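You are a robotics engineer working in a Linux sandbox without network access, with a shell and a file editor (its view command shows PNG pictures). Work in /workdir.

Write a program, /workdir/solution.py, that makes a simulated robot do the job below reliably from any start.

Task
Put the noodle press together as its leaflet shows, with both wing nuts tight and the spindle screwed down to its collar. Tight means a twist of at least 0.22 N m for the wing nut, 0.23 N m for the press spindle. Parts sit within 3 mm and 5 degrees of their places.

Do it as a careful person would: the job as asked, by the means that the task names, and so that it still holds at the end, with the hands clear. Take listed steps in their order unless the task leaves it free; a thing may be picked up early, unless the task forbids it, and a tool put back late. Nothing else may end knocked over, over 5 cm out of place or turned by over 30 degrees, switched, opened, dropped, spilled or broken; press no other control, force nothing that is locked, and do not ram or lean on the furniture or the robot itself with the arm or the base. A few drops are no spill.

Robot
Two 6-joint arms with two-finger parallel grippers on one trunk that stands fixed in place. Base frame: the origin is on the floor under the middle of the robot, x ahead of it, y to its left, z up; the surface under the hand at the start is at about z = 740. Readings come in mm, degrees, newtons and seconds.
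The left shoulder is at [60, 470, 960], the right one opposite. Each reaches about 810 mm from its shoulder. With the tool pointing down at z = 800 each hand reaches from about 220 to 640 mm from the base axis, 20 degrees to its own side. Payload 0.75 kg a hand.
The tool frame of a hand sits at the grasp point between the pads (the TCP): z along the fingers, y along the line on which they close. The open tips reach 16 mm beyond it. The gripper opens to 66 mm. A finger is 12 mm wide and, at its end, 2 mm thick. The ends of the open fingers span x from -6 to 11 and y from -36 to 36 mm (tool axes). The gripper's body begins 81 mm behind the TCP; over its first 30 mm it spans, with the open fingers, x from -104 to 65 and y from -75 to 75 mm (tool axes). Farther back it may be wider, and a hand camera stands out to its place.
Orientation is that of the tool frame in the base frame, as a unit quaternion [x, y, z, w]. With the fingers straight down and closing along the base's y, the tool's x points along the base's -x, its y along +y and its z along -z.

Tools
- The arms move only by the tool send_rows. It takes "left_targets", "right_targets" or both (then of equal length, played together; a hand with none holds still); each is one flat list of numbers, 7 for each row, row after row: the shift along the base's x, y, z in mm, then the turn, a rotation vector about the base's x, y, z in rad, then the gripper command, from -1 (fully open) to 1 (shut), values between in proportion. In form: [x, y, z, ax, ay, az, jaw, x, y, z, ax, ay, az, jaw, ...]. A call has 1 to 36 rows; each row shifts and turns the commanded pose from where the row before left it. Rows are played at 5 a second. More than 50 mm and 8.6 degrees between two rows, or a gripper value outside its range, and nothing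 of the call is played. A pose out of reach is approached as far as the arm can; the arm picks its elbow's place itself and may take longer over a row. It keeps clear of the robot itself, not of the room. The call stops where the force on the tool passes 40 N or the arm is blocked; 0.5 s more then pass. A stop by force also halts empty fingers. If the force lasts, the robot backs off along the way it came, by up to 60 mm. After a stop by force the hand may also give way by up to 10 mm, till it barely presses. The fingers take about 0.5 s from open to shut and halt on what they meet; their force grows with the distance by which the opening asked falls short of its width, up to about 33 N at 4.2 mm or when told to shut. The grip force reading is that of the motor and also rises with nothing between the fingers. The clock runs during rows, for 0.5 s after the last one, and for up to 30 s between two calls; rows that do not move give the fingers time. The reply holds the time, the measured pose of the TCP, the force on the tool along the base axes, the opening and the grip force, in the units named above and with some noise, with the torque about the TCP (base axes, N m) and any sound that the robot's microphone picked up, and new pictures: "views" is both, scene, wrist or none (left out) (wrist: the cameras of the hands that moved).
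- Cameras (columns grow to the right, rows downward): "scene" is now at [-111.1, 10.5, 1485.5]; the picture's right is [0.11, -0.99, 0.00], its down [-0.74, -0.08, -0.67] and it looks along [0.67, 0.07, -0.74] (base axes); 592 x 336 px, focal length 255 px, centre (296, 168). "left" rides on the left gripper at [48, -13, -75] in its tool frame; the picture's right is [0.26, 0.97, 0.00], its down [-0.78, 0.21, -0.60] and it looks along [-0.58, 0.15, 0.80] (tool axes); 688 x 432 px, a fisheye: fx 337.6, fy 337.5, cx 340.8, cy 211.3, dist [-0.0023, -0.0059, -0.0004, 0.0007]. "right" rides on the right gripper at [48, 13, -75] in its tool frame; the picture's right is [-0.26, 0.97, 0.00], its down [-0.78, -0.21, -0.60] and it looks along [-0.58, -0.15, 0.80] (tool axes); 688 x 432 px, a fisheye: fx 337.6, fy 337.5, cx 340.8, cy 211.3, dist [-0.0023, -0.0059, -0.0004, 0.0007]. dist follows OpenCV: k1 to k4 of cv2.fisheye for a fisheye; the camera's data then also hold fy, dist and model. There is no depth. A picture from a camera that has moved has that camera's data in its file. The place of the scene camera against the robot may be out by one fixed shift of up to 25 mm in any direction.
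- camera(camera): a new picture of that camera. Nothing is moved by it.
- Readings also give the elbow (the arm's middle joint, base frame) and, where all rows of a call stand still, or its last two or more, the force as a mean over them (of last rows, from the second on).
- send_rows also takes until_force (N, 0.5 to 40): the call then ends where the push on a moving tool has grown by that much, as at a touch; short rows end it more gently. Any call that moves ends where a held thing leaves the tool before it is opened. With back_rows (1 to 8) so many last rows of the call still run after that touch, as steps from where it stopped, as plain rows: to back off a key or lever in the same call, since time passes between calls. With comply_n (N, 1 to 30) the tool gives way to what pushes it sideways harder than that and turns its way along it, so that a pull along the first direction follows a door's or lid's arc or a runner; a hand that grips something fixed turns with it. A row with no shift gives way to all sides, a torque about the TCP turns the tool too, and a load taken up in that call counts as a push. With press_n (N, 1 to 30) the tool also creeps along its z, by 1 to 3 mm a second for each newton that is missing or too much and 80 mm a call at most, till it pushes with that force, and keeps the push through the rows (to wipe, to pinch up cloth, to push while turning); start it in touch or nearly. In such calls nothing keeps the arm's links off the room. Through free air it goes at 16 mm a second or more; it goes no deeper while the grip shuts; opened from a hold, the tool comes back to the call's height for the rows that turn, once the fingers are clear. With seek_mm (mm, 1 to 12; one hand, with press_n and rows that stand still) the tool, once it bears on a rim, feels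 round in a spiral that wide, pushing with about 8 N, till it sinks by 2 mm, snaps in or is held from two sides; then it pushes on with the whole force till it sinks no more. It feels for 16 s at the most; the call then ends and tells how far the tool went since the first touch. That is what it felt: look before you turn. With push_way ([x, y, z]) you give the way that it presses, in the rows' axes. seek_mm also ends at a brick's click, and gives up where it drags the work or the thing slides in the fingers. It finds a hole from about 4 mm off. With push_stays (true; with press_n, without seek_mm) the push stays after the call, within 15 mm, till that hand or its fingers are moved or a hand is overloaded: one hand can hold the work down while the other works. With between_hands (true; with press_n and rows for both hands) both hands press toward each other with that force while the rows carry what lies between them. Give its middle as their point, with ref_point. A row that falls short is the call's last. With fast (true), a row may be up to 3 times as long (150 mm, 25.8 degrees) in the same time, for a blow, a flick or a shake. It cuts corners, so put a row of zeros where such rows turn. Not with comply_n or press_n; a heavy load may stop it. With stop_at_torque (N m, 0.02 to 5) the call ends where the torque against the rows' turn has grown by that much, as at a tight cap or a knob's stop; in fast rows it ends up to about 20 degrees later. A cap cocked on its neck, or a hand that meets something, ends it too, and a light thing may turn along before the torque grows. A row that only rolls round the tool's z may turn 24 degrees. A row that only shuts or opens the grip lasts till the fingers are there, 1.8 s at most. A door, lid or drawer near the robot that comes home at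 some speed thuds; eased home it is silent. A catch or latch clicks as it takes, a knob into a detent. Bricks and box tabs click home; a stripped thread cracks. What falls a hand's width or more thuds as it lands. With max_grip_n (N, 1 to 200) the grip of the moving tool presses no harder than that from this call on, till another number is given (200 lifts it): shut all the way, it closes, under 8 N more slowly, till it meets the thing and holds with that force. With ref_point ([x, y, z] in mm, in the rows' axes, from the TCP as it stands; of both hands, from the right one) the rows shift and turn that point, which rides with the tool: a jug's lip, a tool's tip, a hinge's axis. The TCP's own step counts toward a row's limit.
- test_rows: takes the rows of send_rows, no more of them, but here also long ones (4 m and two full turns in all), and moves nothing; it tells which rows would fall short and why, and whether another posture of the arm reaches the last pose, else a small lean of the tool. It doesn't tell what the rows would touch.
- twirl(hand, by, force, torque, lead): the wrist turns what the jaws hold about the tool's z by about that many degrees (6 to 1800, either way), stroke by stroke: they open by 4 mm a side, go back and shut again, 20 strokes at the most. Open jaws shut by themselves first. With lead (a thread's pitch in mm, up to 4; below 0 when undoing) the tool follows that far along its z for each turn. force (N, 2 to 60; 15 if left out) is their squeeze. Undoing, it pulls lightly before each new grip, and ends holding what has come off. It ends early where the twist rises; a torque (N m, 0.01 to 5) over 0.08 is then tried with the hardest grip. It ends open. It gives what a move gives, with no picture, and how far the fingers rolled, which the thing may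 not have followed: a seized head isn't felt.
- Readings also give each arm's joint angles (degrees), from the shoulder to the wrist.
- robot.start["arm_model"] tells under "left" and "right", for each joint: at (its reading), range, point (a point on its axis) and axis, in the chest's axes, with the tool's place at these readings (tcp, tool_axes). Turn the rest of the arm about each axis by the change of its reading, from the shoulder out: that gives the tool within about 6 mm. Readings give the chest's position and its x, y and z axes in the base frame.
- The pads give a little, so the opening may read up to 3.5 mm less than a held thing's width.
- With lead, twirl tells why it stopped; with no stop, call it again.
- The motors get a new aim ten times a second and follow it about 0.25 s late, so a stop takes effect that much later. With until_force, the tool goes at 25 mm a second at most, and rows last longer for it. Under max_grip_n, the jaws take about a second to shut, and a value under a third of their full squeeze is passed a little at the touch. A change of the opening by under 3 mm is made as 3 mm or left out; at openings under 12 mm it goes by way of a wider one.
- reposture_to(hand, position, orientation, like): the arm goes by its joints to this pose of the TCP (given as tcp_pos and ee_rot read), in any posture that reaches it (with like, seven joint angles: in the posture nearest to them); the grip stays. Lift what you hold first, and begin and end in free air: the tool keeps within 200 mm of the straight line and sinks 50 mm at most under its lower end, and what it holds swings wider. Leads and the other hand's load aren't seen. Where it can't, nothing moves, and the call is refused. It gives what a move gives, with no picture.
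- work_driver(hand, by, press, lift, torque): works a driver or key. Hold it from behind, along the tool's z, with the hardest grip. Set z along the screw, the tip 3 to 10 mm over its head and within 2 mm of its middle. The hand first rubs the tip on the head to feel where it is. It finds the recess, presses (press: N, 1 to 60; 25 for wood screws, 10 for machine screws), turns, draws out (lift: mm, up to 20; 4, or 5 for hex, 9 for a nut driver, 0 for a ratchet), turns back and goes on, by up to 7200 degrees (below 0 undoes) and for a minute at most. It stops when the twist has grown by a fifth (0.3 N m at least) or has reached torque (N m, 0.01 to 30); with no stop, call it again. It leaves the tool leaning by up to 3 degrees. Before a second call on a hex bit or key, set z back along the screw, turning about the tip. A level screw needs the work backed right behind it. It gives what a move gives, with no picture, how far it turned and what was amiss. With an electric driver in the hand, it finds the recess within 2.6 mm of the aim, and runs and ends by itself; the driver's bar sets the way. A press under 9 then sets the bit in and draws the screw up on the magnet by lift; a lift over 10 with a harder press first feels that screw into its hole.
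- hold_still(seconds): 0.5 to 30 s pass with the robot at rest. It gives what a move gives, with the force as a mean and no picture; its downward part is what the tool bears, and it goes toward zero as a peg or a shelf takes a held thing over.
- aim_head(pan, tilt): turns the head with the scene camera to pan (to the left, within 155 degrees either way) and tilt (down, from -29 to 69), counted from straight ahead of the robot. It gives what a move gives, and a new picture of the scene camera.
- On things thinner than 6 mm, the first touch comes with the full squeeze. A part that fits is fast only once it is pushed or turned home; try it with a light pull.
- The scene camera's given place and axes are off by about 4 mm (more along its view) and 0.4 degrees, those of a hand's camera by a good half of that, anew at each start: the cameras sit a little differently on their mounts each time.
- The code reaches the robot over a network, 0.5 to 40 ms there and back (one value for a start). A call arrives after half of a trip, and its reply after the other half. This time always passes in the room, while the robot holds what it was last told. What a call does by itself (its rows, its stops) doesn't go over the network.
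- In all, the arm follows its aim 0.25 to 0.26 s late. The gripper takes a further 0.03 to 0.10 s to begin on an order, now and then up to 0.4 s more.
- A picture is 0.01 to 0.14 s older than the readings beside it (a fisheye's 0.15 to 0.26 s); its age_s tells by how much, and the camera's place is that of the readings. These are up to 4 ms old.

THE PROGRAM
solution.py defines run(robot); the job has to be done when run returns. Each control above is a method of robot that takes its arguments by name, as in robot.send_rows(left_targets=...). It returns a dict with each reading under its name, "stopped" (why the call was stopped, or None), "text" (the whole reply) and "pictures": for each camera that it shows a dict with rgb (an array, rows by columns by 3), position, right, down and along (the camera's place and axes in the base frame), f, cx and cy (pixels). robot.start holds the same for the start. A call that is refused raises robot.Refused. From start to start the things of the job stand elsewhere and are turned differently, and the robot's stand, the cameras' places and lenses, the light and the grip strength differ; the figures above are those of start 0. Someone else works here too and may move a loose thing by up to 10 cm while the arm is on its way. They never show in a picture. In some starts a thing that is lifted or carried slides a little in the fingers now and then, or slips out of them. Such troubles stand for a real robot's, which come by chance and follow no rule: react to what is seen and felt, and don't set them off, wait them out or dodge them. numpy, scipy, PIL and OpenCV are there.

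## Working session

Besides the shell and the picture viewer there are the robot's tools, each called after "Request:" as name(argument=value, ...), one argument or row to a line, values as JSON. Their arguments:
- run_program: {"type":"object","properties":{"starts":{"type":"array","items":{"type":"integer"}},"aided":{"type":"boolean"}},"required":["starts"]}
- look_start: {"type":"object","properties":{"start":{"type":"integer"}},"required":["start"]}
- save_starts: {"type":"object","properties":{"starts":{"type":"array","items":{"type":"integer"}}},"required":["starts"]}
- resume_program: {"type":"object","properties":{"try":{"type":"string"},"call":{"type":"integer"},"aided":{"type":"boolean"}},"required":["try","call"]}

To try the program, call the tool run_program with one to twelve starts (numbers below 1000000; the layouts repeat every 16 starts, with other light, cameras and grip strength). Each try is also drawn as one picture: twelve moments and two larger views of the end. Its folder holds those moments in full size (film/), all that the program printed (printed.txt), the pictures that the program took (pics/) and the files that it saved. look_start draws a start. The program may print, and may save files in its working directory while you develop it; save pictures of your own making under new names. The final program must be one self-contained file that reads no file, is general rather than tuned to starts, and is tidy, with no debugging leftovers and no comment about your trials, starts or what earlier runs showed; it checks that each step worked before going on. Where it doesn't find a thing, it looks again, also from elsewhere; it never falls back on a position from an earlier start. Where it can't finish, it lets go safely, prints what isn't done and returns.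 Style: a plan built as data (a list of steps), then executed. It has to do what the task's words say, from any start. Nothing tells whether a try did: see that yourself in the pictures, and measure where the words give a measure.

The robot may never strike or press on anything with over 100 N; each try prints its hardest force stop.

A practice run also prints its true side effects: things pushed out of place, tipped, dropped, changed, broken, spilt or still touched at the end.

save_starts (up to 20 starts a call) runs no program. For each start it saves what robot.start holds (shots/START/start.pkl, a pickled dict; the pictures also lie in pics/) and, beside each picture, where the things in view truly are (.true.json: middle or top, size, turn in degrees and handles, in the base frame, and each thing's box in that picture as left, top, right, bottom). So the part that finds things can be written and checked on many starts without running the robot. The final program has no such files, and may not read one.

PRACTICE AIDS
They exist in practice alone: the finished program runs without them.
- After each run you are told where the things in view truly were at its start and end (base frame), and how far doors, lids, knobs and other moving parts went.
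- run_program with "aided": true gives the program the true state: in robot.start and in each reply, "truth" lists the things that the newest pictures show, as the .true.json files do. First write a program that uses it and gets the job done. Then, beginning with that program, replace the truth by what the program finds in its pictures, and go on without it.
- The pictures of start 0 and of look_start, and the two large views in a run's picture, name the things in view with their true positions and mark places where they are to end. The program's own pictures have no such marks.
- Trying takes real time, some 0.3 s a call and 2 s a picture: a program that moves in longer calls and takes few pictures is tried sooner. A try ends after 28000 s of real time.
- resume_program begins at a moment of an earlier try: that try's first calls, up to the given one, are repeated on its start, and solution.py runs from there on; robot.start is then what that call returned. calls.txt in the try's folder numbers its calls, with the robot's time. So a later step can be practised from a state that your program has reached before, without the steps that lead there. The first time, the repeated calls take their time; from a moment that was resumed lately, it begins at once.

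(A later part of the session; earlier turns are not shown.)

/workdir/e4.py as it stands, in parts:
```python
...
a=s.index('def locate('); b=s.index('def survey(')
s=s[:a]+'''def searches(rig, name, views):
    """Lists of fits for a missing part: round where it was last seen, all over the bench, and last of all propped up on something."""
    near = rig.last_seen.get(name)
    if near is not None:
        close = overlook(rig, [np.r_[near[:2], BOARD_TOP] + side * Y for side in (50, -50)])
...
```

```bash
cd /workdir && cat src/h_rig.py
```

```text
# -------------------------------------------------------- the robot, as a rig
FULL_OPENING = 66.0
STRAIGHT_DOWN = rot(Y, 180)


class Setback(Exception):
    """Something didn't go as planned; the step may be tried again."""


class Blocked(Setback):
    """There is no free way."""


class Lost(Setback):
    """A part isn't where it was believed to be."""


class Arm:
    """An arm's readings, and what it was last told.

    aim is where the joints would be if nothing held the hand back. They sag under the arm's weight, and friction
    leaves each of them short by its play; side (-1 to 1) is where in the play it stands. bias is what else is amiss.
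    """
    PLAY = np.radians([0.29, 0.07, 0.37, 0.13, 0.06, 0.37])
    SWING = np.radians([0.7, 1.0, 0.8, 1.0, 0.8, 0.8])  # a turn that surely frees a joint
    STIFFNESS = np.array([43, 265, 227, 10, 37, 10.4])  # N m for each radian
    WEIGHT = np.array([0, 13.1, 7.3, 0, 0, 0])  # N at the wrist that the motors leave to each joint's stiffness

    def __init__(self, hand, reply):
        self.hand = hand
        self.q = self.aim = read_joints(hand, reply)
        self.side, self.bias = np.zeros(6), np.zeros(6)
        self.opening, self.width = FULL_OPENING, reply[hand + "_gripper_width"]
        self.held, self.held_width = None, 0.0
        self.lens = View(reply["pictures"][hand])
        self.lens.pose = inv(forward(hand, self.q)) @ self.lens.pose
        self.mounts = [self.lens.pose]  # readings of the camera's pose in the tool frame
        self.asked = self.command()
        if np.linalg.norm(rotvec(self.asked[:3, :3] @ STRAIGHT_DOWN)) < 0.02:  # the rest of the lean is sag, too
            self.asked[:3, :3] = STRAIGHT_DOWN

    def sees(self, points):
        """Which points (in the tool frame) the camera has in view, past the open fingers."""
        flat, eye = points.reshape(-1, 3), self.lens.pose[:3, 3]
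        free = np.isinf(self.lens.cast([(*body, 2.0) for body in hand_bodies(np.eye(4), FULL_OPENING)[1:]], unit(flat - eye))[0])
        return (free & self.lens.inside(self.lens.project(flat), 15)).reshape(points.shape[:-1])

    def give(self):
        """How far the joints sag at their aim, and how much play they have there."""
        tools = forward(self.hand, self.aim + 1e-4 * np.eye(7, 6))
        tip, wrist = (10 * (z[:6] - z[6]) for z in (tools[:, 2, 3], tools[:, 2, 3] - TOOL * tools[:, 2, 2]))
        torque = self.WEIGHT * wrist + 0.8 * (tip - wrist) + 0.5 * bool(self.held) * tip
        return torque / self.STIFFNESS, self.PLAY + np.radians([0, 1.33, 0, 0, 0, 0]) * np.abs(wrist)

    def command(self):
        """The pose to ask for, so that the joints come to rest at their aim."""
        sag, play = self.give()
        return forward(self.hand, self.aim + self.bias + sag + play * self.side)

    def rows(self, path):
        """Rows that take the joints along a path of postures."""
        rows = []
        for q in path:
            moves = np.abs(q - self.aim) * LEVERS > 0.12
            self.side, self.aim = np.where(moves, np.sign(q - self.aim), self.side), np.where(moves, q, self.aim)
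            step = difference(self.command(), self.asked)
            only_rolls = np.linalg.norm(step[:3]) < 0.1 and np.linalg.norm(np.cross(step[3:], self.asked[:3, 2])) < 3e-4
            parts = 1 + int(max(np.linalg.norm(step[:3]) / 49.5, np.degrees(np.linalg.norm(step[3:])) / (23.5 if only_rolls else 8.55)))
            step = np.r_[np.round(step[:3] / parts, 1), np.round(step[3:] / parts, 4)]  # no finer than the robot counts
            self.asked = pose(self.asked[:3, 3] + parts * step[:3], Rotation.from_rotvec(parts * step[3:]).as_matrix() @ self.asked[:3, :3])
            rows += [[*step, 1 - 2 * self.opening / FULL_OPENING]] * parts
        return rows

    def stopped(self):
        """After a stop, rows count from the pose that keeps the tool where it is."""
        self.relax()
        self.asked = forward(self.hand, self.q + 0.76 * self.give()[0])

    def learn(self):
        """Puts what the joints fell short by, in free air, down to bias."""
        self.bias, self.aim = self.bias + self.aim - self.q, self.q

    def relax(self):
        """From the next row on, the arm stays where it is and pushes nowhere."""
        self.aim, self.side = self.q, np.zeros(6)


def eased(length, step):
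    """Shares of a way that start and end slowly and are at most one step apart."""
    n = int(np.ceil(length / step)) + 2 * (length > 0.5 * step) + (length == 0)
    speeds = np.minimum(np.minimum(np.arange(1, n + 1), np.arange(n, 0, -1) ** 1.5), 3)
    return np.cumsum(speeds) / speeds.sum()


def between(A, B, shares):
    """Poses on the straight way from A to B."""
    d = difference(B, A)
    return np.array([pose(A[:3, 3] + s * d[:3], Rotation.from_rotvec(s * d[3:]).as_matrix() @ A[:3, :3]) for s in shares])


class Rig:
    """Moves the arms, takes pictures, and keeps what is believed about the robot and the things around it."""

    def __init__(self, robot):
        self.robot, self.reply = robot, robot.start
        self.arms = {hand: Arm(hand, robot.start) for hand in HANDS}
        self.belief = Belief()
        self.keep_out = []  # (shape, pose) of spaces that the arms stay out of
        self.last_seen = {}  # for each part that is missing, a point near which it should be
        self.misses = []  # (hand, tool pose) of the grasps that failed

    def call(self, name, **arguments):
        self.reply = getattr(self.robot, name)(**arguments)
        for hand, arm in self.arms.items():
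            q, arm.width = read_joints(hand, self.reply), self.reply[hand + "_gripper_width"]
            if np.abs(q - arm.q).max() > 1e-3:
                self.belief.moved(hand, np.linalg.norm(q - arm.q))
            arm.q = q
        return self.reply

    # Where things are.
    def tool(self, hand, x=None):
        return self.belief.tool(hand, self.arms[hand].q, x)

    def where(self, name, x=None):
        carrier = self.belief.carrier(name)
        frame = np.eye(4) if carrier is None else self.tool(carrier, x) if carrier in HANDS else self.where(carrier, x)
        return frame @ self.belief.local(name, x)

    def grip(self, hand):
        """The held part's pose in the tool frame."""
        return self.belief.local(self.arms[hand].held)

    def bodies(self, but=()):
        return [(shape_of(name), self.where(name)) for name in self.belief.anchors if name not in but]

    def middle(self, name):
        return apply(self.where(name), shape_of(name).centre) if name in self.belief.anchors else self.last_seen[name]

    def inland(self, points):
        """How far points are inside the board's edges."""
        return np.min(KIT["board"].corners.max(0)[:2] - np.abs(apply(inv(self.where("board")), points)[:, :2]), 1)

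    def lose(self, name):
        """Gives up the belief about where a part is."""
        self.last_seen[name] = self.middle(name)
        self.belief.anchors.pop(name, None)
        for arm in self.arms.values():
            if arm.held == name:
                arm.held = None

    def jolted(self, mm=0.7):
        """The press stands loose, so a push may have shifted it."""
        self.belief.loosen("base", "pose", spread_of((mm, mm, 0), (0, 0, 0.45 * mm)))

    def arm_bodies(self, hand, q=None):
        arm = self.arms[hand]
        forearm, tool = self.belief.links(hand, arm.q if q is None else q)
        upper = pose(shoulder(hand), align(Z, forearm[:3, 3] - shoulder(hand)))
        return hand_bodies(tool, arm.width) + [(LINK, forearm), (LINK, upper)]

    def obstacles(self, hand):
        return self.keep_out + self.bodies([self.arms[hand].held]) + self.arm_bodies(other(hand))

    def clearance(self, hand, opening=None, bodies=None):
        """A function that tells the room which an arm, with what it holds, has in each of some postures."""
        arm, bodies = self.arms[hand], bodies or self.obstacles(hand)

        def room(q):
            forearms, tools = self.belief.links(hand, q)
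            least = hand_clearance(forearms, tools, opening or (arm.width if arm.held else max(arm.opening, 1)), bodies).min(0)
            if arm.held:
                least = np.minimum(least, PART_CLOUDS[kind_of(arm.held)].clearance(tools @ self.grip(hand), bodies))
            return least

        return room

    # Moving.
    def send(self, hand, rows, **options):
        """True if the rows were played to their end."""
        arm = self.arms[hand]
        for part in np.array_split(rows, (len(rows) + 35) // 36):
            reply = self.call("send_rows", **{hand + "_targets": part.ravel().tolist()}, **options)
            name, done = arm.held, not (reply["stopped"] or "out of reach" in reply["text"] or "press_n" in options)
            if not done:
                arm.stopped()
            if name and ("left the tool" in (reply["stopped"] or "") or arm.width < 0.4 * arm.held_width):
                arm.stopped()
                self.lose(name)
                raise Lost("the %s has slipped out of the fingers" % name)
            if not done:
                return False
        return True

    def play(self, hand, path, still=1, touching=False, **options):
        """Sends an arm along a path. True if it wasn't stopped. With touching, a lag is put down to contact."""
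        arm = self.arms[hand]
        done = self.send(hand, arm.rows([*path] + [path[-1] if len(path) else arm.aim] * still), **options)
        if done and not touching and len(path):
            arm.learn()
        return done

    def travel(self, hand, goal, speed=40.0):
        """Takes an arm to a posture, round all that is in the way. If it can be, a load stays low and over the board."""
        arm = self.arms[hand]
        ends, room = np.array([arm.aim, goal]), self.clearance(hand)
        room_at_ends, leeway_at_ends, places = room(ends) - 0.5, leeway(ends).min(1) - 0.12, forward(hand, ends)[:, :3, 3]

        def free(q):
            away = np.linalg.norm((q[:, None] - ends) * LEVERS, axis=2)
            needed = np.minimum((room_at_ends + 0.1 * away).min(1), ROOMY - 1)
            return (room(q) > needed) & (leeway(q).min(1) > np.minimum((leeway_at_ends + away / 500).min(1), 0))

        def safe(ceiling, q):
            points = forward(hand, q)[:, :3, 3]
            return free(q) & (points[:, 2] < ceiling) & (self.inland(points) > min(*self.inland(places) - 15, 70))

        ceilings = (places[:, 2].max() + 20, max(*places[:, 2], 1040) + 60) if arm.held else ()
        for allowed in [partial(safe, ceiling) for ceiling in ceilings] + [free]:
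            way = find_way(arm.aim, goal, allowed)
            if way:
                break
        else:
            raise Blocked("no free way for the %s arm" % hand)
        path = []
        for a, b in zip(way, way[1:]):
            tools = forward(hand, np.linspace(a, b, 11))
            steps = np.array([difference(B, A) for A, B in zip(tools, tools[1:])])
            length = 10 * max(np.linalg.norm(steps[:, :3], axis=1).max(), 380 * np.linalg.norm(steps[:, 3:], axis=1).max())
            path += [a + s * (b - a) for s in eased(length, speed)]
        if not self.play(hand, path):
            raise Setback("the %s arm was stopped on its way" % hand)

    def line(self, hand, goal, speed=15.0):
        """The path that takes the tool straight to a pose."""
        start = self.belief.tool(hand, self.arms[hand].aim)
        d = difference(goal, start)
        length = max(np.linalg.norm(d[:3]), 200 * np.linalg.norm(d[3:]))
        return self.belief.joints(hand, between(start, goal, eased(length, speed)))

    def glide(self, hand, goal, speed=15.0, **options):
        return self.play(hand, self.line(hand, goal, speed), **options)

    def settle(self, hand, goal, within=1.2, tries=5, back=Z):
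        """Brings the tool to a pose in free air. Each try comes in the same way, so that friction errs alike."""
        arm, q = self.arms[hand], self.belief.joints(hand, goal)
        away = self.belief.joints(hand, shifted(goal, 12 * back)) - q
        away = np.where(away < 0, -1, 1) * np.maximum(np.abs(away), arm.SWING)
        for _ in range(tries):
            d = difference(goal, self.tool(hand))
            height = d[:3] @ back
            if np.linalg.norm(d[:3] - height * back) < within and abs(height) < 2 * within and np.linalg.norm(d[3:]) < within / 80:
                return True
            self.play(hand, [(arm.aim + q + away) / 2] + [q + share * away for share in (1, 1, 0.75, 0.5, 0.3, 0.15, 0.05, 0)])
        return False

    def stir(self, hand, down, sideways, torque):
        """Pushes a part that is on its way in lightly down and to all sides in turn (N), and twists it to and fro (N m)."""
        arm = self.arms[hand]
        give = jacobian(hand, arm.q)[[0, 1, 2, 5]] / [[1000], [1000], [1000], [1]] / arm.STIFFNESS
        loads = [(sideways * np.cos(a), sideways * np.sin(a), -down, torque * np.sin(1.5 * a)) for a in np.arange(24) * np.pi / 6]
        self.play(hand, arm.q + np.array(loads + [(0, 0, -down, 0)]) @ give, touching=True)

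    def anchor(self, hand):
        """In free air: sends the arm to the very pose that the rows are believed to count from. A stop leaves that in doubt."""
        asked = self.arms[hand].asked
        with suppress(self.robot.Refused):
            self.call("reposture_to", hand=hand, position=asked[:3, 3].tolist(), like=list(self.reply[hand + "_joint angles"]),
                      orientation=Rotation.from_matrix(asked[:3, :3]).as_quat().tolist())

    def fingers(self, hand, opening, pushing=False, force=200):
        """Opens or shuts the fingers. Unless it is to go on pushing, the arm relaxes first."""
        arm = self.arms[hand]
        if not pushing:
            arm.relax()
        rows = arm.rows([arm.aim])
        arm.opening = float(np.clip(opening, 0, FULL_OPENING))
        self.send(hand, rows + arm.rows([arm.aim] * 2), max_grip_n=force)

    # Looking.
    def picture(self, camera, reply=None):
        """A view whose camera(x) gives its camera's pose for a state x of the belief."""
        if reply is None and camera == "scene":
            reply = self.robot.camera(camera=camera)
        elif reply is None:
            self.play(camera, [], views="wrist")
            reply = self.reply
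        view, belief = View(reply["pictures"][camera]), self.belief
        view.owner, view.found, view.missing = camera, {}, {}
        if camera == "scene":
            read = view.pose
            view.camera = lambda x: read @ twist(belief.part(camera, "mount", x))
        else:
            q, mounts = self.arms[camera].q, self.arms[camera].mounts
            mounts.append(inv(forward(camera, q)) @ view.pose)
            mount = mounts[0] @ twist(np.mean([untwist(inv(mounts[0]) @ T) for T in mounts], 0))
            view.camera = lambda x: belief.tool(camera, q, x) @ mount @ twist(belief.part(camera, "mount", x))
        return self.place(view)

    def place(self, view):
        view.pose = view.camera(self.belief.x)
        view.blockers = [(shape, T, 2.5) for hand in HANDS for shape, T in self.arm_bodies(hand)
                         if hand != view.owner or shape in FINGERS.values()]
        return view

    def gauge(self, view):
        """Corrects the place of a hand's camera by the outline of its own, empty fingers."""
        hand = view.owner

        def measure(spread):
            fit = Fit([view], hand_bodies(self.tool(hand), self.arms[hand].width)[1:], self.tool(hand), spread).search()
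            return fit if fit.share > 0.5 else None

        view.blockers = []
        fit = self.belief.observe(lambda x: inv(view.camera(x)) @ self.tool(hand, x), measure)
        self.place(view)
        return fit

    def see(self, view, name):
        """Corrects the belief by what a view shows of a thing. True if it showed."""
        shape = shape_of(name)
        needed = 25 if name in ("base", "board") else 6 if self.belief.carrier(name) in set(HANDS) - {view.owner} else 10

        def frame(x):
            return self.where(name, x) @ pose(shape.centre)

        def measure(spread):
            fit = Fit([view], [(shape, self.where(name))], frame(None), spread, self.bodies([name])).search()
            view.missing[name] = fit.expected > 80 and fit.share < 0.2
            return fit if fit.support > needed and fit.share > 0.27 and fit.z @ fit.z < 25 else None

        view.found[name] = self.belief.observe(lambda x: inv(view.camera(x)) @ frame(x), measure) is not None
        self.place(view)
        return view.found[name]

    def look(self, camera, *names):
        """Takes a picture, and corrects the belief by the base and by the named things in it."""
        view = self.picture(camera)
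        self.see(view, "base")
        if view.missing["base"]:
            self.refind_base(view)
        for name in names:
            self.see(view, name)
        return view

    def refind_base(self, view):
        """The base should show plainly in this view, and doesn't: looks for it farther and farther off."""
        for mm in (8, 20, 45):
            self.jolted(mm)
            if self.see(view, "base"):
                break
        raise Setback("the press has shifted")


def other(hand):
    return HANDS[1 - HANDS.index(hand)]
```

```bash
cd /workdir && cat src/k_move.py
```

```text
# ---------------------------------------------------- taking and setting down
def resting_spread(mm, degrees):
    """How far off a part that rests on the bench may be."""
    return spread_of((mm, mm, 0.4), (0.4, 0.4, degrees))


def headroom(name, part, tool):
    """How far a tool has to rise for its fingertips to be over the part."""
    return apply(part, shape_of(name).corners)[:, 2].max() - apply(tool, PAD)[2] + 15


def rise_by(rig, hand, height):
    rig.arms[hand].relax()
    return rig.glide(hand, shifted(rig.tool(hand), height * Z), 10.0)


def push_down(rig, hand, depth):
    """Sends a hand further down in steps, but no further once it bears on something."""
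    steps, bearing = int(np.ceil(depth / 5)), rig.reply[hand + "_contact_force"][2] + 8
    for _ in range(steps):
        if rig.reply[hand + "_contact_force"][2] < bearing:
            rig.glide(hand, shifted(rig.belief.tool(hand, rig.arms[hand].aim), -depth / steps * Z), 3.0, touching=True)


def descend(rig, hand, goal):
    """Lowers a hand to a pose. If friction leaves it short, it is sent further, for as long as it follows."""
    rig.glide(hand, goal, 6.0, touching=True)
    before, short = np.inf, rig.tool(hand)[2, 3] - goal[2, 3]
    while 2.5 < short < before - 1:
        push_down(rig, hand, min(short, 5))
        before, short = short, rig.tool(hand)[2, 3] - goal[2, 3]


def shut_on(rig, plan):
    """Shuts the fingers. True if they hold the part as planned.

    A nut is held lightly, and by its wings only if they lie square between the pads: else it would shoot out.
    """
    arm, width = rig.arms[plan.hand], plan.grasp["width"]
    if kind_of(plan.name) != "nut":
        rig.fingers(plan.hand, 0, pushing=not plan.grasp["fits"])
    else:
        rig.fingers(plan.hand, 0, pushing=True, force=6)
        if plan.grasp["fits"] and arm.width < width - 0.5:
            return False
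        rig.fingers(plan.hand, 0, pushing=True, force=12)
    return abs(arm.width - width) < 5 if plan.grasp["fits"] else arm.width > 1.5


def take(rig, plan):
    """Grips a part as planned, and lifts it."""
    name, hand, arm, sink = plan.name, plan.hand, rig.arms[plan.hand], handling(plan.name).sink
    held = inv(rig.where(name)) @ plan.start @ plan.grasp["tool"]

    def target(rise):
        return shifted(rig.where(name) @ held, rise * Z)

    def refind():
        return rig.look(hand, "board", name).found[name]

    above, lift = headroom(name, rig.where(name), target(0)), lift_for(rig, name)
    arm.opening = plan.grasp["opening"]
    go(rig, hand, target(above + 30), [target(0)])
    rig.belief.loosen(name, "pose", resting_spread(3, 4))
    seen, lead = refind(), np.zeros(3)
    for _ in range(3):
        rig.glide(hand, target(above + 2))
        if not (refind() or seen):
            raise Lost("the %s is not where it was" % name)
        rig.settle(hand, target(above - 3), 1.5, 4)
        descend(rig, hand, shifted(target(1 + sink / 3), lead))
        off = difference(rig.tool(hand), target(1 + sink / 3))[:3]
        if np.linalg.norm((off * [1, 1, 0.5]) @ target(0)[:3, :3] * [1, 0.6, 1]) < 2.5:
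            break
        seen, lead = False, lead - np.clip(off, -4, 4) * [0.6, 0.6, 0]
        rig.belief.loosen(name, "pose", resting_spread(2, 3))
    if sink:
        push_down(rig, hand, 1 + 4 * sink / 3)
    if not shut_on(rig, plan):
        rig.misses.append((hand, target(0)))
        rig.fingers(hand, plan.grasp["opening"])
        rise_by(rig, hand, above + 20)
        raise Lost("the fingers missed the " + name)
    grip = inv(rig.tool(hand)) @ rig.where(name) @ held @ inv(plan.grasp["tool"])
    off = untwist(pose(-PAD) @ grip @ plan.grasp["tool"] @ pose(PAD)) * [1, 0, 1, 0, 1, 0]
    arm.held, arm.held_width = name, arm.width
    rig.belief.put(name, hand, pose(PAD) @ twist(off) @ pose(-PAD) @ inv(plan.grasp["tool"]),
                   spread_of((1.5, 0.4, 1.5), (4, 4, 4) if kind_of(name) == "nut" else (2, 4, 2)), PAD)
    height = rig.tool(hand)[2, 3]
    rise_by(rig, hand, lift + 5)
    if rig.tool(hand)[2, 3] < height + lift / 3:
        let_go(rig, plan, None, rig.where(name), resting_spread(4, 8))
        raise Setback("the %s doesn't come free" % name)


def check_grip(rig, hand, *names):
    """Looks at the part in a hand, which may have slid in the fingers. True if it was seen."""
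    name = rig.arms[hand].held
    rig.belief.loosen(name, "pose", spread_of((1, 0.1, 1), (0.5, 2, 0.5)))
    view = rig.look(hand, name, *names)
    if not view.found[name]:
        rig.belief.loosen(name, "pose", spread_of((6, 1, 6), (4, 14, 4)))
        rig.see(view, name)
    return view.found[name]


def grasp_of(rig, hand):
    """The grasp that a hand really has, as an array of one."""
    tool, width = inv(rig.grip(hand)), rig.arms[hand].width
    return np.array([(tool, tool, 0, width, min(width + 14, FULL_OPENING), True)], GRASP)


def let_go(rig, plan, carrier, T, spread):
    """Opens the fingers and lifts them off the part, which is then believed to be at T on the carrier."""
    hand, arm = plan.hand, rig.arms[plan.hand]
    above = headroom(plan.name, rig.where(plan.name), rig.tool(hand))
    arm.held = None
    rig.belief.put(plan.name, carrier, T, spread)
    rig.fingers(hand, arm.width + 13)
    rise_by(rig, hand, max(above, plan.retreat) + 10)


def set_down(rig, plan):
    """Puts the held part down at its stop-over."""
    name, hand = plan.name, plan.hand
    tool = plan.end @ plan.grasp["tool"]
    go(rig, hand, shifted(tool, 40 * Z), [tool], 30.0)
    check_grip(rig, hand, "board")
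    level = plan.end @ inv(rig.grip(hand))
    if np.isfinite(strain(rig.belief.joints(hand, level))) and angle_between(level[:3, 2], tool[:3, 2]) < 15:
        tool = level
    tips = [(PAD[0], side * rig.arms[hand].width / 2, 16) for side in (1, -1)]
    tool = shifted(tool, (BOARD_TOP - apply(tool, np.vstack([apply(rig.grip(hand), shape_of(name).corners), tips]))[:, 2].min()) * Z)
    rig.glide(hand, shifted(tool, 10 * Z), 10.0, touching=True)
    rig.glide(hand, shifted(tool, -3 * Z), 3.0, touching=True)
    let_go(rig, plan, None, plan.end, resting_spread(4, 8))


def put_away(rig, hand):
    """Puts down what a hand holds, wherever that is easiest: so that it rests steadily, or else as it hangs."""
    name, grasp, plans = rig.arms[hand].held, grasp_of(rig, hand), []
    lowest = max(apply(rig.grip(hand), shape_of(name).corners)[:, 2].max(), 17)
    for rests, steady in stop_overs(rig, name):
        alike = (rests[:, None] @ handling(name).likes).reshape(-1, 4, 4)
        hanging = pose(np.r_[apply(rests[0], shape_of(name).centre)[:2], BOARD_TOP + lowest], STRAIGHT_DOWN) @ spins(12) @ rig.grip(hand)
        for ends, extra in ((alike, 0 if steady else 3), (hanging, 4)):
            costs = ease(rig, hand, pose(6 * Z) @ ends, grasp, (40, 0), rig.keep_out + rig.bodies([name]))[-1, :, 0]
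            plans.append(Carry(costs.min() + extra, name, hand, None, grasp[0], ends[costs.argmin()]))
    plans = [plan for plan in plans if np.isfinite(plan.cost)]
    if not plans:
        raise Setback("there is no place to put the %s down" % name)
    set_down(rig, min(plans, key=lambda plan: plan.cost))


# -------------------------------------------------------------------- fitting
LEDGE = 192.0  # where the rods widen, under their threads
SUPPORTS = {"die": "cradle", "barrel": "die", "piston": "barrel", "spindle": "bar"}
THREADED = ("nut", "spindle")


class Fitting:
    """Brings a held part to its seat, while the other hand looks on."""

    def __init__(self, rig, plan):
        self.rig, self.plan, self.name, self.hand = rig, plan, plan.name, plan.hand
        self.how = handling(plan.name)
        self.support = SUPPORTS.get(kind_of(plan.name), "base")
        self.seen = [self.name] + [self.support] * (self.support != "base")
        self.end = inv(rig.where("base")) @ plan.end
        self.onlooker = other(plan.hand)

    def seat(self, x=None):
        """The seat, centred on what bears the part."""
        base = self.rig.where("base", x)
        off = apply(inv(base) @ self.rig.where(self.support, x), shape_of(self.support).centre) * [1, 1, 0]
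        return base @ shifted(self.end, off)

    def target(self, rise):
        return shifted(self.seat(), rise * Z) @ inv(self.rig.grip(self.hand))

    def offset(self, x=None):
        return inv(self.seat(x)) @ self.rig.where(self.name, x)

    def rise(self):
        return self.offset()[2, 3]

    def doubt(self):
        """How unsure it is how the part lies over its seat: in mm, and in which direction."""
        covariance = self.rig.belief.doubt(self.offset)
        sizes, axes = np.linalg.eigh(covariance[:2, :2] + np.diag([covariance[5, 5] * self.how.span ** 2, 0]))
        return np.sqrt(sizes[1]), self.rig.where(self.name)[:3, :2] @ axes[:, 1]

    def hover(self):
        """Holds the part over its seat. If it has slid far in the fingers, the way in is planned anew."""
        rig, hand, plan = self.rig, self.hand, self.plan
        go(rig, hand, self.target(self.how.entry + 18), [self.target(plan.fall)], 30.0)
        if not check_grip(rig, hand, *self.seen[1:]):
            raise Setback("the %s has slid in the fingers" % self.name)
        slid = untwist(rig.grip(hand) @ plan.grasp["tool"])
        if np.linalg.norm(slid[:3]) > 9 or np.degrees(np.linalg.norm(slid[3:])) > 12:
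            plan.grasp = grasp_of(rig, hand)[0]
            falls, ends, costs = putting_costs(rig, hand, self.name, plan.grasp[None], rig.keep_out + rig.bodies([self.name]))
            if not np.isfinite(costs.min()):
                raise Setback("the %s can't be fitted as it is held now" % self.name)
            f, e, _ = np.unravel_index(costs.argmin(), costs.shape)
            plan.fall, self.end = falls[f], inv(rig.where("base")) @ ends[e]
            self.hover()

    def survey(self):
        """Has the other hand look at part and seat, each time across the direction that is least sure."""
        rig = self.rig
        way = rig.belief.joints(self.hand, np.array([self.target(rise) for rise in np.linspace(self.plan.fall, self.how.entry + 35, 5)]))
        avoid = [body for q in way for body in rig.arm_bodies(self.hand, q)]
        for count in range(3):
            size, direction = self.doubt()
            if count and size < 0.5:
                break
            point = self.seat()[:3, 3] + (self.how.entry + 6) * Z
            if kind_of(self.name) == "nut":  # a finger could hide all of it
                point = apply(rig.where(self.name), 5 * Z)
            posture = vantage(rig, self.onlooker, point, self.how.elevations[0], 130 + self.how.span / 2, direction, self.seen, avoid=avoid)
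            look_from(rig, self.onlooker, posture, *self.seen)

    def line_up(self):
        for _ in range(3):
            self.rig.settle(self.hand, self.target(self.how.entry + 5), 0.8, 4)
            self.rig.look(self.onlooker, *self.seen)
            off = self.offset()
            if np.hypot(*off[:2, 3]) + abs(rotvec(off)[2]) * self.how.span < 1.1:
                break

    def watch(self):
        """Looks at the part after a push, which may have moved it in the fingers."""
        self.rig.belief.loosen(self.name, "pose", spread_of((0.7, 0.1, 0.7), (0.5, 2, 0.5)))
        self.rig.jolted(0.4)
        self.rig.look(self.onlooker, *self.seen)

    def enter(self, feeling):
        """Tries to start the part into its seat, straight or by feeling round for it. True if it went in, at both ends."""
        rig, hand, how = self.rig, self.hand, self.how
        if feeling:
            rig.send(hand, rig.arms[hand].rows([rig.arms[hand].aim] * 2), press_n=2, seek_mm=4, push_way=[0, 0, -1])
        else:
            rig.glide(hand, self.target(how.entry - how.start), 3.0, touching=True)
        self.watch()
        return self.rise() + how.span * abs(self.offset()[2, 1]) < how.entry - (2 if how.span else 4)

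    def lower(self):
        """Slides the part down to where it is let go: in short steps, so that a catch isn't forced but stirred free."""
        rig, hand, fall, catches = self.rig, self.hand, self.plan.fall, 0
        ledge = LEDGE - self.end[2, 3] if self.support == "base" else -np.inf
        enough = fall + (6 if fall else 2.5)
        while self.rise() > enough and catches < 8:
            near_ledge = -8 < self.rise() - ledge < 10
            rise = max(self.rise() - (6 if near_ledge else 18), fall - 3, ledge - 4 if self.rise() > ledge + 2 else -np.inf)
            if not rig.glide(hand, self.target(rise), 5.0, touching=True):
                break
            if self.rise() > max(rise + (2.5 if near_ledge or rise < 0 else 6), enough):
                catches += 1
                if self.how.span or catches % 3 == 0:
                    self.watch()
                    if not self.how.span or angle_between(self.offset()[:3, 2], Z) > 2.5:
                        rig.glide(hand, self.target(self.rise()), 3.0, touching=True)
                rig.stir(hand, 3, min(1 + catches, 4), self.how.span / 700)

    def run(self):
        rig = self.rig
        for attempt in range(6):
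            self.hover()
            self.survey()
            self.line_up()
            if self.enter(feeling=attempt % 3 == 2):
                break
            rig.glide(self.hand, self.target(self.how.entry + 18), 8.0)
        else:
            raise Setback("the %s won't go in" % self.name)
        self.lower()
        rig.jolted()
        let_go(rig, self.plan, "base", inv(rig.where("base")) @ self.seat(), self.how.play)


def accept_if_seated(rig, name, T):
    """True if a part that was seen at T sits in its seat; the belief then has it on the press."""
    how, offset = handling(name), inv(seat_of(rig, name)) @ T
    beside = np.hypot(*offset[:2, 3]) + how.span * abs(offset[0, 1])
    if beside > 6 or not -13 < offset[2, 3] < 4.5 or angle_between(offset[:3, 2], Z) > 6:
        return False
    level = pose(offset[:3, 3] * [0, 0, kind_of(name) in THREADED], rot(Z, yaw_of(offset[:3, 0])))
    rig.belief.put(name, "base", pose(SEATS[name]) @ level, how.play)
    return True


def seen_in_seat(rig, name):
    """Looks along the way into a part's seat. True if it is all the way in. The belief has it where it was seen, or not at all."""
    how, shape, views = handling(name), shape_of(name), []
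    point = apply(seat_of(rig, name), shape.centre)
    way_in = Shape().drum(25 + how.span, 0, how.entry + shape.corners[:, 2].max(), BLACK), seat_of(rig, name)
    rises, turned, spread = np.arange(0, how.entry + 10, 20), spins(1), spread_of((1.4, 1.4, 7), (2, 2, 0.5))
    if kind_of(name) in THREADED:
        turned, spread = spins(12)[:6], spread_of((1, 1, 7), (2, 2, 10))
    if name == "piston":  # part of the way down, the barrel's rim would pass for its top
        point, rises, spread = point + 25 * Z, np.r_[0, 42:80:7], spread_of((0.8, 0.8, 2.5), (2, 2, 0.5))
    for view in islice(views_of(rig, name, point, how.elevations[1], 130 + shape.radius, [way_in]), 2):
        if name in SUPPORTS:
            rig.see(view, SUPPORTS[name])
        views.append(view)
        seat, others = seat_of(rig, name), rig.bodies([name])
        best = max((fit_near(views, shape, shifted(seat @ spin, rise * Z), spread, others) for rise in rises for spin in turned), key=merit)
        if best.share > how.shows and merit(best) > 2 and accept_if_seated(rig, name, best.pose):
            return True
    if best.share > how.shows + 0.06 and merit(best) > 10:
        rig.belief.put(name, None, best.pose, spread_of(1, 1))
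    else:
        rig.lose(name)
    return False


def carry(rig, plan):
    take(rig, plan)
    if plan.fall is None:
        set_down(rig, plan)
    else:
        Fitting(rig, plan).run()


def fit(rig, name):
    """Brings a part to its seat, by way of stop-overs if need be, and sees that it sits there."""
    for _ in range(5):
        over_seat = np.linalg.norm((rig.middle(name) - seat_of(rig, name)[:3, 3])[:2]) < 30 and rig.middle(name)[2] > BOARD_TOP + 70
        if over_seat and seen_in_seat(rig, name):
            return
        locate(rig, name)
        if accept_if_seated(rig, name, rig.where(name)):
            return
        carry(rig, plan_carry(rig, name))
    raise Setback("the %s doesn't sit" % name)


def fetch_early(rig):
    """Moves those parts to a free spot that the hands couldn't take well once the press has grown."""
    order = list(SEATS)
    for count, name in enumerate(order):
        if count and name not in ON_STAND:
            later = rig.keep_out + rig.bodies(order[:count + 1]) + [(shape_of(part), seat_of(rig, part)) for part in order[:count]]
            if easiest(rig, name, later) > easiest(rig, name, rig.keep_out + rig.bodies([name])) + STOP_OVER + 1:
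                locate(rig, name)
                carry(rig, plan_carry(rig, name, later))


def easiest(rig, name, bodies):
    return min(costs.min() for costs in taking_costs(rig, name, bodies)[1].values())
```

```bash
cd /workdir && cat calls.py && cat dshots.py && cat off.py && python3 calls.py 050_start87 194 210 | cut -c1-260; cat src/e_arm.py
```

```text
import pickle,sys,numpy as np
np.set_printoptions(precision=1,suppress=True,linewidth=200)
L=pickle.load(open('runs/%s/log.pkl'%sys.argv[1],'rb')); a,b=int(sys.argv[2]),int(sys.argv[3])
for n,name,arg,r in L:
    if a<=n<=b:
        h=arg.get('hand') or ('left' if 'left_targets' in arg else 'right'); rows=np.reshape(arg.get(h+'_targets',[0]*7),(-1,7))
        print(n,name[:4],h[0],'%.0f'%r['clock'],len(rows),rows[:,:3].sum(0),'j%.0f'%(33*(1-rows[-1,6])),''.join('%s=%s '%(k[:5],v) for k,v in arg.items() if 'targets' not in k and name=='send_rows'),'->',np.array(r[h+'_tcp_pos']),'F',np.round(r[h+'_contact_force']).astype(int),'w',r[h+'_gripper_width'],(r['stopped'] or '')[:50])
import pickle,glob,time
exec(''.join(open(f).read() for f in sorted(glob.glob('/workdir/src/*.py'))))
np.set_printoptions(precision=1,suppress=True,linewidth=200)
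H=open('/workdir/exp/harness.py').read(); exec(H[H.index('NAMES='):H.index('DEV=')])
def load(run):
    out=[]
    for s in pickle.load(open('/workdir/runs/%s/shots.pkl'%run,'rb')):
        v=View(s['picture']); v.pose=s['pose']; v.owner=s['owner']; v.tag=s['tag']; v.truth=s['truth']; v.blockers=[]
        for h,((fore,tool),w) in s['arms'].items():
            upper=pose(shoulder(h),align(Z,fore[:3,3]-shoulder(h)))
            v.blockers+=[(sh,T,2.5) for sh,T in hand_bodies(tool,w)+[(LINK,fore),(LINK,upper)] if h!=v.owner or sh in FINGERS.values()]
        out.append(v)
    return out
def drawn(v,bodies,sc=1,box=None):
    im=cv2.resize(np.clip(v.rgb,0,255).astype('uint8')[...,::-1],None,fx=sc,fy=sc,interpolation=cv2.INTER_CUBIC)
    if bodies:
        e=Edges(v,bodies,step=3.0/max(sc/1.5,1))
        for p in e.uv: cv2.circle(im,tuple(int(x) for x in np.rint((p+0.5)*sc-0.5)),0 if sc<2 else 1,(0,255,0),-1)
    if box is not None:
        u,r=box; im=cv2.getRectSubPix(im,(int(2*r*sc),)*2,tuple(map(float,(u+0.5)*sc)))
    return im if v.owner=='scene' else im[::-1,::-1].copy()
def sheet(ims,cols,path='/workdir/pics/a.png'):
    Hh,W=max(i.shape[0] for i in ims),max(i.shape[1] for i in ims); ims=[np.pad(i,((0,Hh-i.shape[0]),(0,W-i.shape[1]),(0,0))) for i in ims]
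    while len(ims)%cols: ims.append(0*ims[0])
    cv2.imwrite(path,np.vstack([np.hstack(ims[i:i+cols]) for i in range(0,len(ims),cols)]))
def truths(V):
    tt={}; nuts=[]
    for v in V:
        tt.update({k:x for k,x in truth_things(v.truth).items() if not k.startswith('nut')})
        for t in v.truth:
            if t['name']=='wing nut':
                nuts=[n for n in nuts if np.linalg.norm(np.array(t['centre'])-n['centre'])>15]+[t]
    B=tt['base'][1]
    def floor(p):
        q=np.abs(apply(inv(B),p)); return np.where((q[:,0]<170)&(q[:,1]<370),752.,np.where((q[:,0]<230)&(q[:,1]<480),740.,np.nan))
    return tt,nuts,B,floor
import json
def run_views(run):
    """(call, view with the read pose, reply) for each picture of a run"""
    L=pickle.load(open('/workdir/runs/%s/log.pkl'%run,'rb')); files=[f for f in sorted(glob.glob('/workdir/runs/%s/pics/*.png'%run)) if '/000_' not in f]; metas=[json.load(open(f[:-3]+'json')) for f in files]; out=[]
    for n,nm,a,r in L:
        for h,p in r.get('pictures',{}).items():
            k=min(range(len(files)),key=lambda k:np.abs(np.array(metas[k]['position'])-p['position']).sum())
            v=View(dict(p,rgb=cv2.imread(files[k])[...,::-1])); v.owner=h; v.truth=r.get('truth',[])
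            v.blockers=[(sh,T,4) for sh,T in hand_bodies(pose(r[h+'_tcp_pos'],Rotation.from_quat(r[h+'_ee_rot']).as_matrix()),r[h+'_gripper_width'])[1:]] if h!='scene' else []
            out.append((n,v,r))
    return out
def shots(run,only=None):
    """views of a run in the belief's world (new format)"""
    files=[f for f in sorted(glob.glob('/workdir/runs/%s/pics/*.png'%run)) if '/000_' not in f]; metas=[json.load(open(f[:-3]+'json')) for f in files]; out={}
    for s in pickle.load(open('/workdir/runs/%s/shots.pkl'%run,'rb')):
        if only and s['n'] not in only: continue
        p=s['picture']; k=min(range(len(files)),key=lambda k:np.abs(np.array(metas[k]['position'])-p['position']).sum()+50*np.abs(np.array(metas[k]['along'])-p['along']).sum()+0.001*abs(int(files[k].split('/')[-1][:3] if files[k].split('/')[-1][3]=='_' else files[k].split('/')[-1][:4])-s['n']))
        v=View(dict(p,rgb=cv2.imread(files[k])[...,::-1])); v.pose=s['pose']; v.owner=s['owner']; v.truth=s['truth']; v.blockers=[]; v.things=s['things']; v.world=s['world']; v.file=files[k]; v.n=s['n']
        for h,((fore,tool),w) in s['arms'].items():
            upper=pose(shoulder(h),align(Z,fore[:3,3]-shoulder(h)))
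            v.blockers+=[(sh,T,2.5) for sh,T in hand_bodies(tool,w)+[(LINK,fore),(LINK,upper)] if h!=v.owner or sh in FINGERS.values()]
        out[s['n']]=v
    return out
def crop(v,p,r=60,size=240,bodies=()):
    im=drawn(v,bodies,2,(v.project(np.array(p,float)),r)); im=cv2.resize(im,(size,size),interpolation=cv2.INTER_CUBIC); cv2.putText(im,str(v.n),(3,14),0,0.5,(0,255,0),1); return im
"""offline helper: load src + harness, restore a checkpoint without a robot"""
import glob,pickle,os
G=globals()
exec(''.join(open(f).read() for f in sorted(glob.glob('/workdir/src/*.py')))+open('/workdir/exp/harness.py').read(),G)
import os
if os.environ.get("V"): print=_print
else:
    _quiet=lambda *a,**k: None if a and isinstance(a[0],str) and a[0].startswith("   ") and not a[0].strip() else _print(*a,**k)
    print=_quiet
class Fake:
    Refused=RuntimeError
    def __init__(s): s.start=pickle.load(open('/workdir/shots/0/start.pkl','rb'))
def load(path):
    c=pickle.load(open('/workdir/runs/'+path,'rb')); rig=Rig(Fake()); rig.__dict__.update(c['st'])
    for h,d in c['arms'].items(): rig.arms[h].__dict__.update(d); rig.arms[h].lens.__dict__.update(c['lens'][h])
    rig.belief.__dict__.update(c['belief']); rig.keep_out=keep_out_zones(rig); return rig
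194 send r 575 6 [ 2.5  2.5 40.2] j0  -> [359.9   2.5 792.4] F [ 0  0 -8] w 6.2 
195 send r 580 19 [110.3 -24.  197.8] j0  -> [ 479.4  -14.3 1004. ] F [-9 -8 -5] w 6.2 
196 send r 580 1 [0.1 0.  0. ] j0 views=wrist  -> [ 479.4  -14.3 1004. ] F [-8 -9 -5] w 6.2 
197 send l 588 35 [ 185.6 -360.8  -96.3] j66  -> [503.   66.7 958.4] F [-5  3  3] w 65.9 
198 send l 589 1 [0. 0. 0.] j66 views=wrist  -> [503.1  66.7 958.4] F [-5  2  1] w 65.9 
199 send l 591 2 [ 4.6  9.2 12.4] j66  -> [506.3  71.2 958.3] F [ 6 -3 -4] w 65.9 
200 send l 591 1 [0. 0. 0.] j66 views=wrist  -> [506.3  71.2 958.3] F [ 6 -4 -4] w 65.9 
201 send l 593 2 [-4.5 -4.9  1.4] j66  -> [504.7  70.4 960.3] F [10 -4 -4] w 65.9 
202 send l 594 1 [0. 0. 0.] j66 views=wrist  -> [504.7  70.4 960.3] F [10 -3 -4] w 65.9 
203 send r 596 10 [  0.8  -5.7 -17.8] j0  -> [476.6 -15.8 988.7] F [-9 -8 -5] w 6.2 
204 send r 599 10 [-4.1 -1.9 -3.2] j0  -> [475.3 -19.1 985.8] F [5 5 2] w 6.2 
205 send r 601 10 [-11.8  -8.9  -6.2] j0  -> [464.6 -28.2 981.1] F [-3 -2  0] w 6.4 
206 send r 604 10 [-37.3 -40.8 -24.9] j0  -> [422.5 -67.9 946.1] F [ 6  8 -3] w 6.2 
207 send l 605 1 [0. 0. 0.] j66 views=wrist  -> [501.8  67.9 959.5] F [ 7 -3 -4] w 65.9 
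208 send r 608 13 [-129.  -151.8  -80.1] j0  -> [ 293.1 -221.5  881.1] F [ 4  4 -4] w 6.2 
209 send r 609 22 [-357.5 -416.4 -245. ] j0  -> [ 204.2 -326.1  823.8] F [ 3  3 -6] w 6.2 
210 send r 610 18 [-268.8 -310.  -178.6] j0  -> [ 204.4 -326.2  823.9] F [ 4  3 -6] w 6.2 


# ---------------------------------------------------------------- kinematics
HANDS = ("left", "right")
UPPER_ARM, FOREARM, TOOL = np.array([59.5, 0, 300.0]), 300.0, 199.8
JOINT_LOW = np.radians([-175, -104, 2, -175, -105, -175])
JOINT_HIGH = np.radians([175, 70, 178, 175, 126, 175])


def shoulder(hand):
    return np.array([60, 470 if hand == "left" else -470, 960.0])


def turns(axis, angles):
    """Rotation matrices about a base axis (1 for y, 2 for z)."""
    i, j = (axis + 1) % 3, (axis + 2) % 3
    R = np.zeros(np.shape(angles) + (3, 3))
    R[..., axis, axis] = 1
    R[..., i, i] = R[..., j, j] = np.cos(angles)
    R[..., j, i] = np.sin(angles)
    R[..., i, j] = -R[..., j, i]
    return R


def links(hand, q):
    """Poses of the forearm (at the elbow) and of the tool, for joints q (... x 6, rad, base frame's sense)."""
    q = np.asarray(q)
    upper = turns(2, q[..., 0]) @ turns(1, q[..., 1])
    fore = upper @ turns(1, q[..., 2]) @ turns(2, q[..., 3])
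    forearm, tool = np.zeros((2,) + q.shape[:-1] + (4, 4))
    forearm[..., :3, :3], forearm[..., :3, 3] = fore, shoulder(hand) + upper @ UPPER_ARM
    tool[..., :3, :3] = fore @ turns(1, q[..., 4]) @ turns(2, q[..., 5])
    tool[..., :3, 3] = forearm[..., :3, 3] + FOREARM * fore[..., 2] + TOOL * tool[..., :3, 2]
    forearm[..., 3, 3] = tool[..., 3, 3] = 1
    return forearm, tool


def forward(hand, q):
    return links(hand, q)[1]


def inverse(hand, T):
    """Joints for tool poses T, with the wrist bent forward. Out of reach, the elbow comes out straight."""
    w = T[..., :3, 3] - TOOL * T[..., :3, 2] - shoulder(hand)
    out, up = np.hypot(w[..., 0], w[..., 1]), w[..., 2]
    length, crank = np.linalg.norm(UPPER_ARM), np.arctan2(UPPER_ARM[0], UPPER_ARM[2])
    bend = np.arccos(np.clip((out ** 2 + up ** 2 - length ** 2 - FOREARM ** 2) / (2 * length * FOREARM), -1, 1))
    q0 = np.arctan2(w[..., 1], w[..., 0])
    q1 = np.arctan2(out, up) - np.arctan2(FOREARM * np.sin(bend), length + FOREARM * np.cos(bend)) - crank
    q2 = bend + crank
    R = np.swapaxes(turns(2, q0) @ turns(1, q1 + q2), -1, -2) @ T[..., :3, :3]
    return np.stack([q0, q1, q2, np.arctan2(R[..., 1, 2], R[..., 0, 2]), np.arccos(np.clip(R[..., 2, 2], -1, 1)),
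                     np.arctan2(R[..., 2, 1], -R[..., 2, 0])], -1)


def difference(A, B):
    """The shift and turn, in base axes, from pose B to pose A."""
    return np.r_[A[:3, 3] - B[:3, 3], rotvec(A[:3, :3] @ B[:3, :3].T)]


def jacobian(hand, q):
    moved = forward(hand, q + 1e-4 * np.eye(6))
    here = forward(hand, q)
    return np.array([difference(T, here) for T in moved]).T / 1e-4


def read_joints(hand, reply):
    """The joint readings, made finer by the reading of the tool's pose."""
    q = np.radians(np.array(reply[hand + "_joint angles"])[[0, 1, 3, 4, 5, 6]])
    q *= [1, 1, 1, 1, 1, 1] if hand == "right" else [-1, 1, 1, -1, 1, -1]
    read = pose(reply[hand + "_tcp_pos"], Rotation.from_quat(reply[hand + "_ee_rot"]).as_matrix())
    weight = np.r_[[1 / 0.1] * 3, [1 / 0.0007] * 3]
    J = weight[:, None] * jacobian(hand, q)
    return q + np.linalg.solve(J.T @ J + np.eye(6) / 0.0005 ** 2, J.T @ (weight * difference(read, forward(hand, q))))
```

```bash
cd /workdir && ls runs/050_start87 | tr '\n' ' ' | cut -c1-1500; python3 - <<'E'
import cv2,numpy as np
ims=[cv2.resize(cv2.imread('/workdir/runs/050_start87/ov%03d.jpg'%n),None,fx=.6,fy=.6,interpolation=cv2.INTER_AREA) for n in (51,53,99,109,168,198)]
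cv2.imwrite('/workdir/pics/a.png',np.vstack([np.hstack(ims[i:i+2]) for i in (0,2,4)]))
E
```

```text
calls.txt cp_01.pkl cp_02.pkl cp_03.pkl film film.png log.pkl log.txt ov005.jpg ov008.jpg ov011.jpg ov013.jpg ov016.jpg ov019.jpg ov021.jpg ov023.jpg ov025.jpg ov028.jpg ov030.jpg ov032.jpg ov035.jpg ov038.jpg ov040.jpg ov042.jpg ov051.jpg ov053.jpg ov055.jpg ov057.jpg ov060.jpg ov062.jpg ov066.jpg ov069.jpg ov071.jpg ov073.jpg ov076.jpg ov078.jpg ov081.jpg ov084.jpg ov086.jpg ov089.jpg ov094.jpg ov097.jpg ov099.jpg ov101.jpg ov105.jpg ov109.jpg ov114.jpg ov124.jpg ov127.jpg ov129.jpg ov132.jpg ov135.jpg ov137.jpg ov147.jpg ov154.jpg ov157.jpg ov159.jpg ov161.jpg ov168.jpg ov172.jpg ov179.jpg ov182.jpg ov184.jpg ov187.jpg ov189.jpg ov196.jpg ov198.jpg ov200.jpg ov202.jpg ov207.jpg ov212.jpg ov217.jpg ov222.jpg pics printed.txt shots.pkl solution.py 
```

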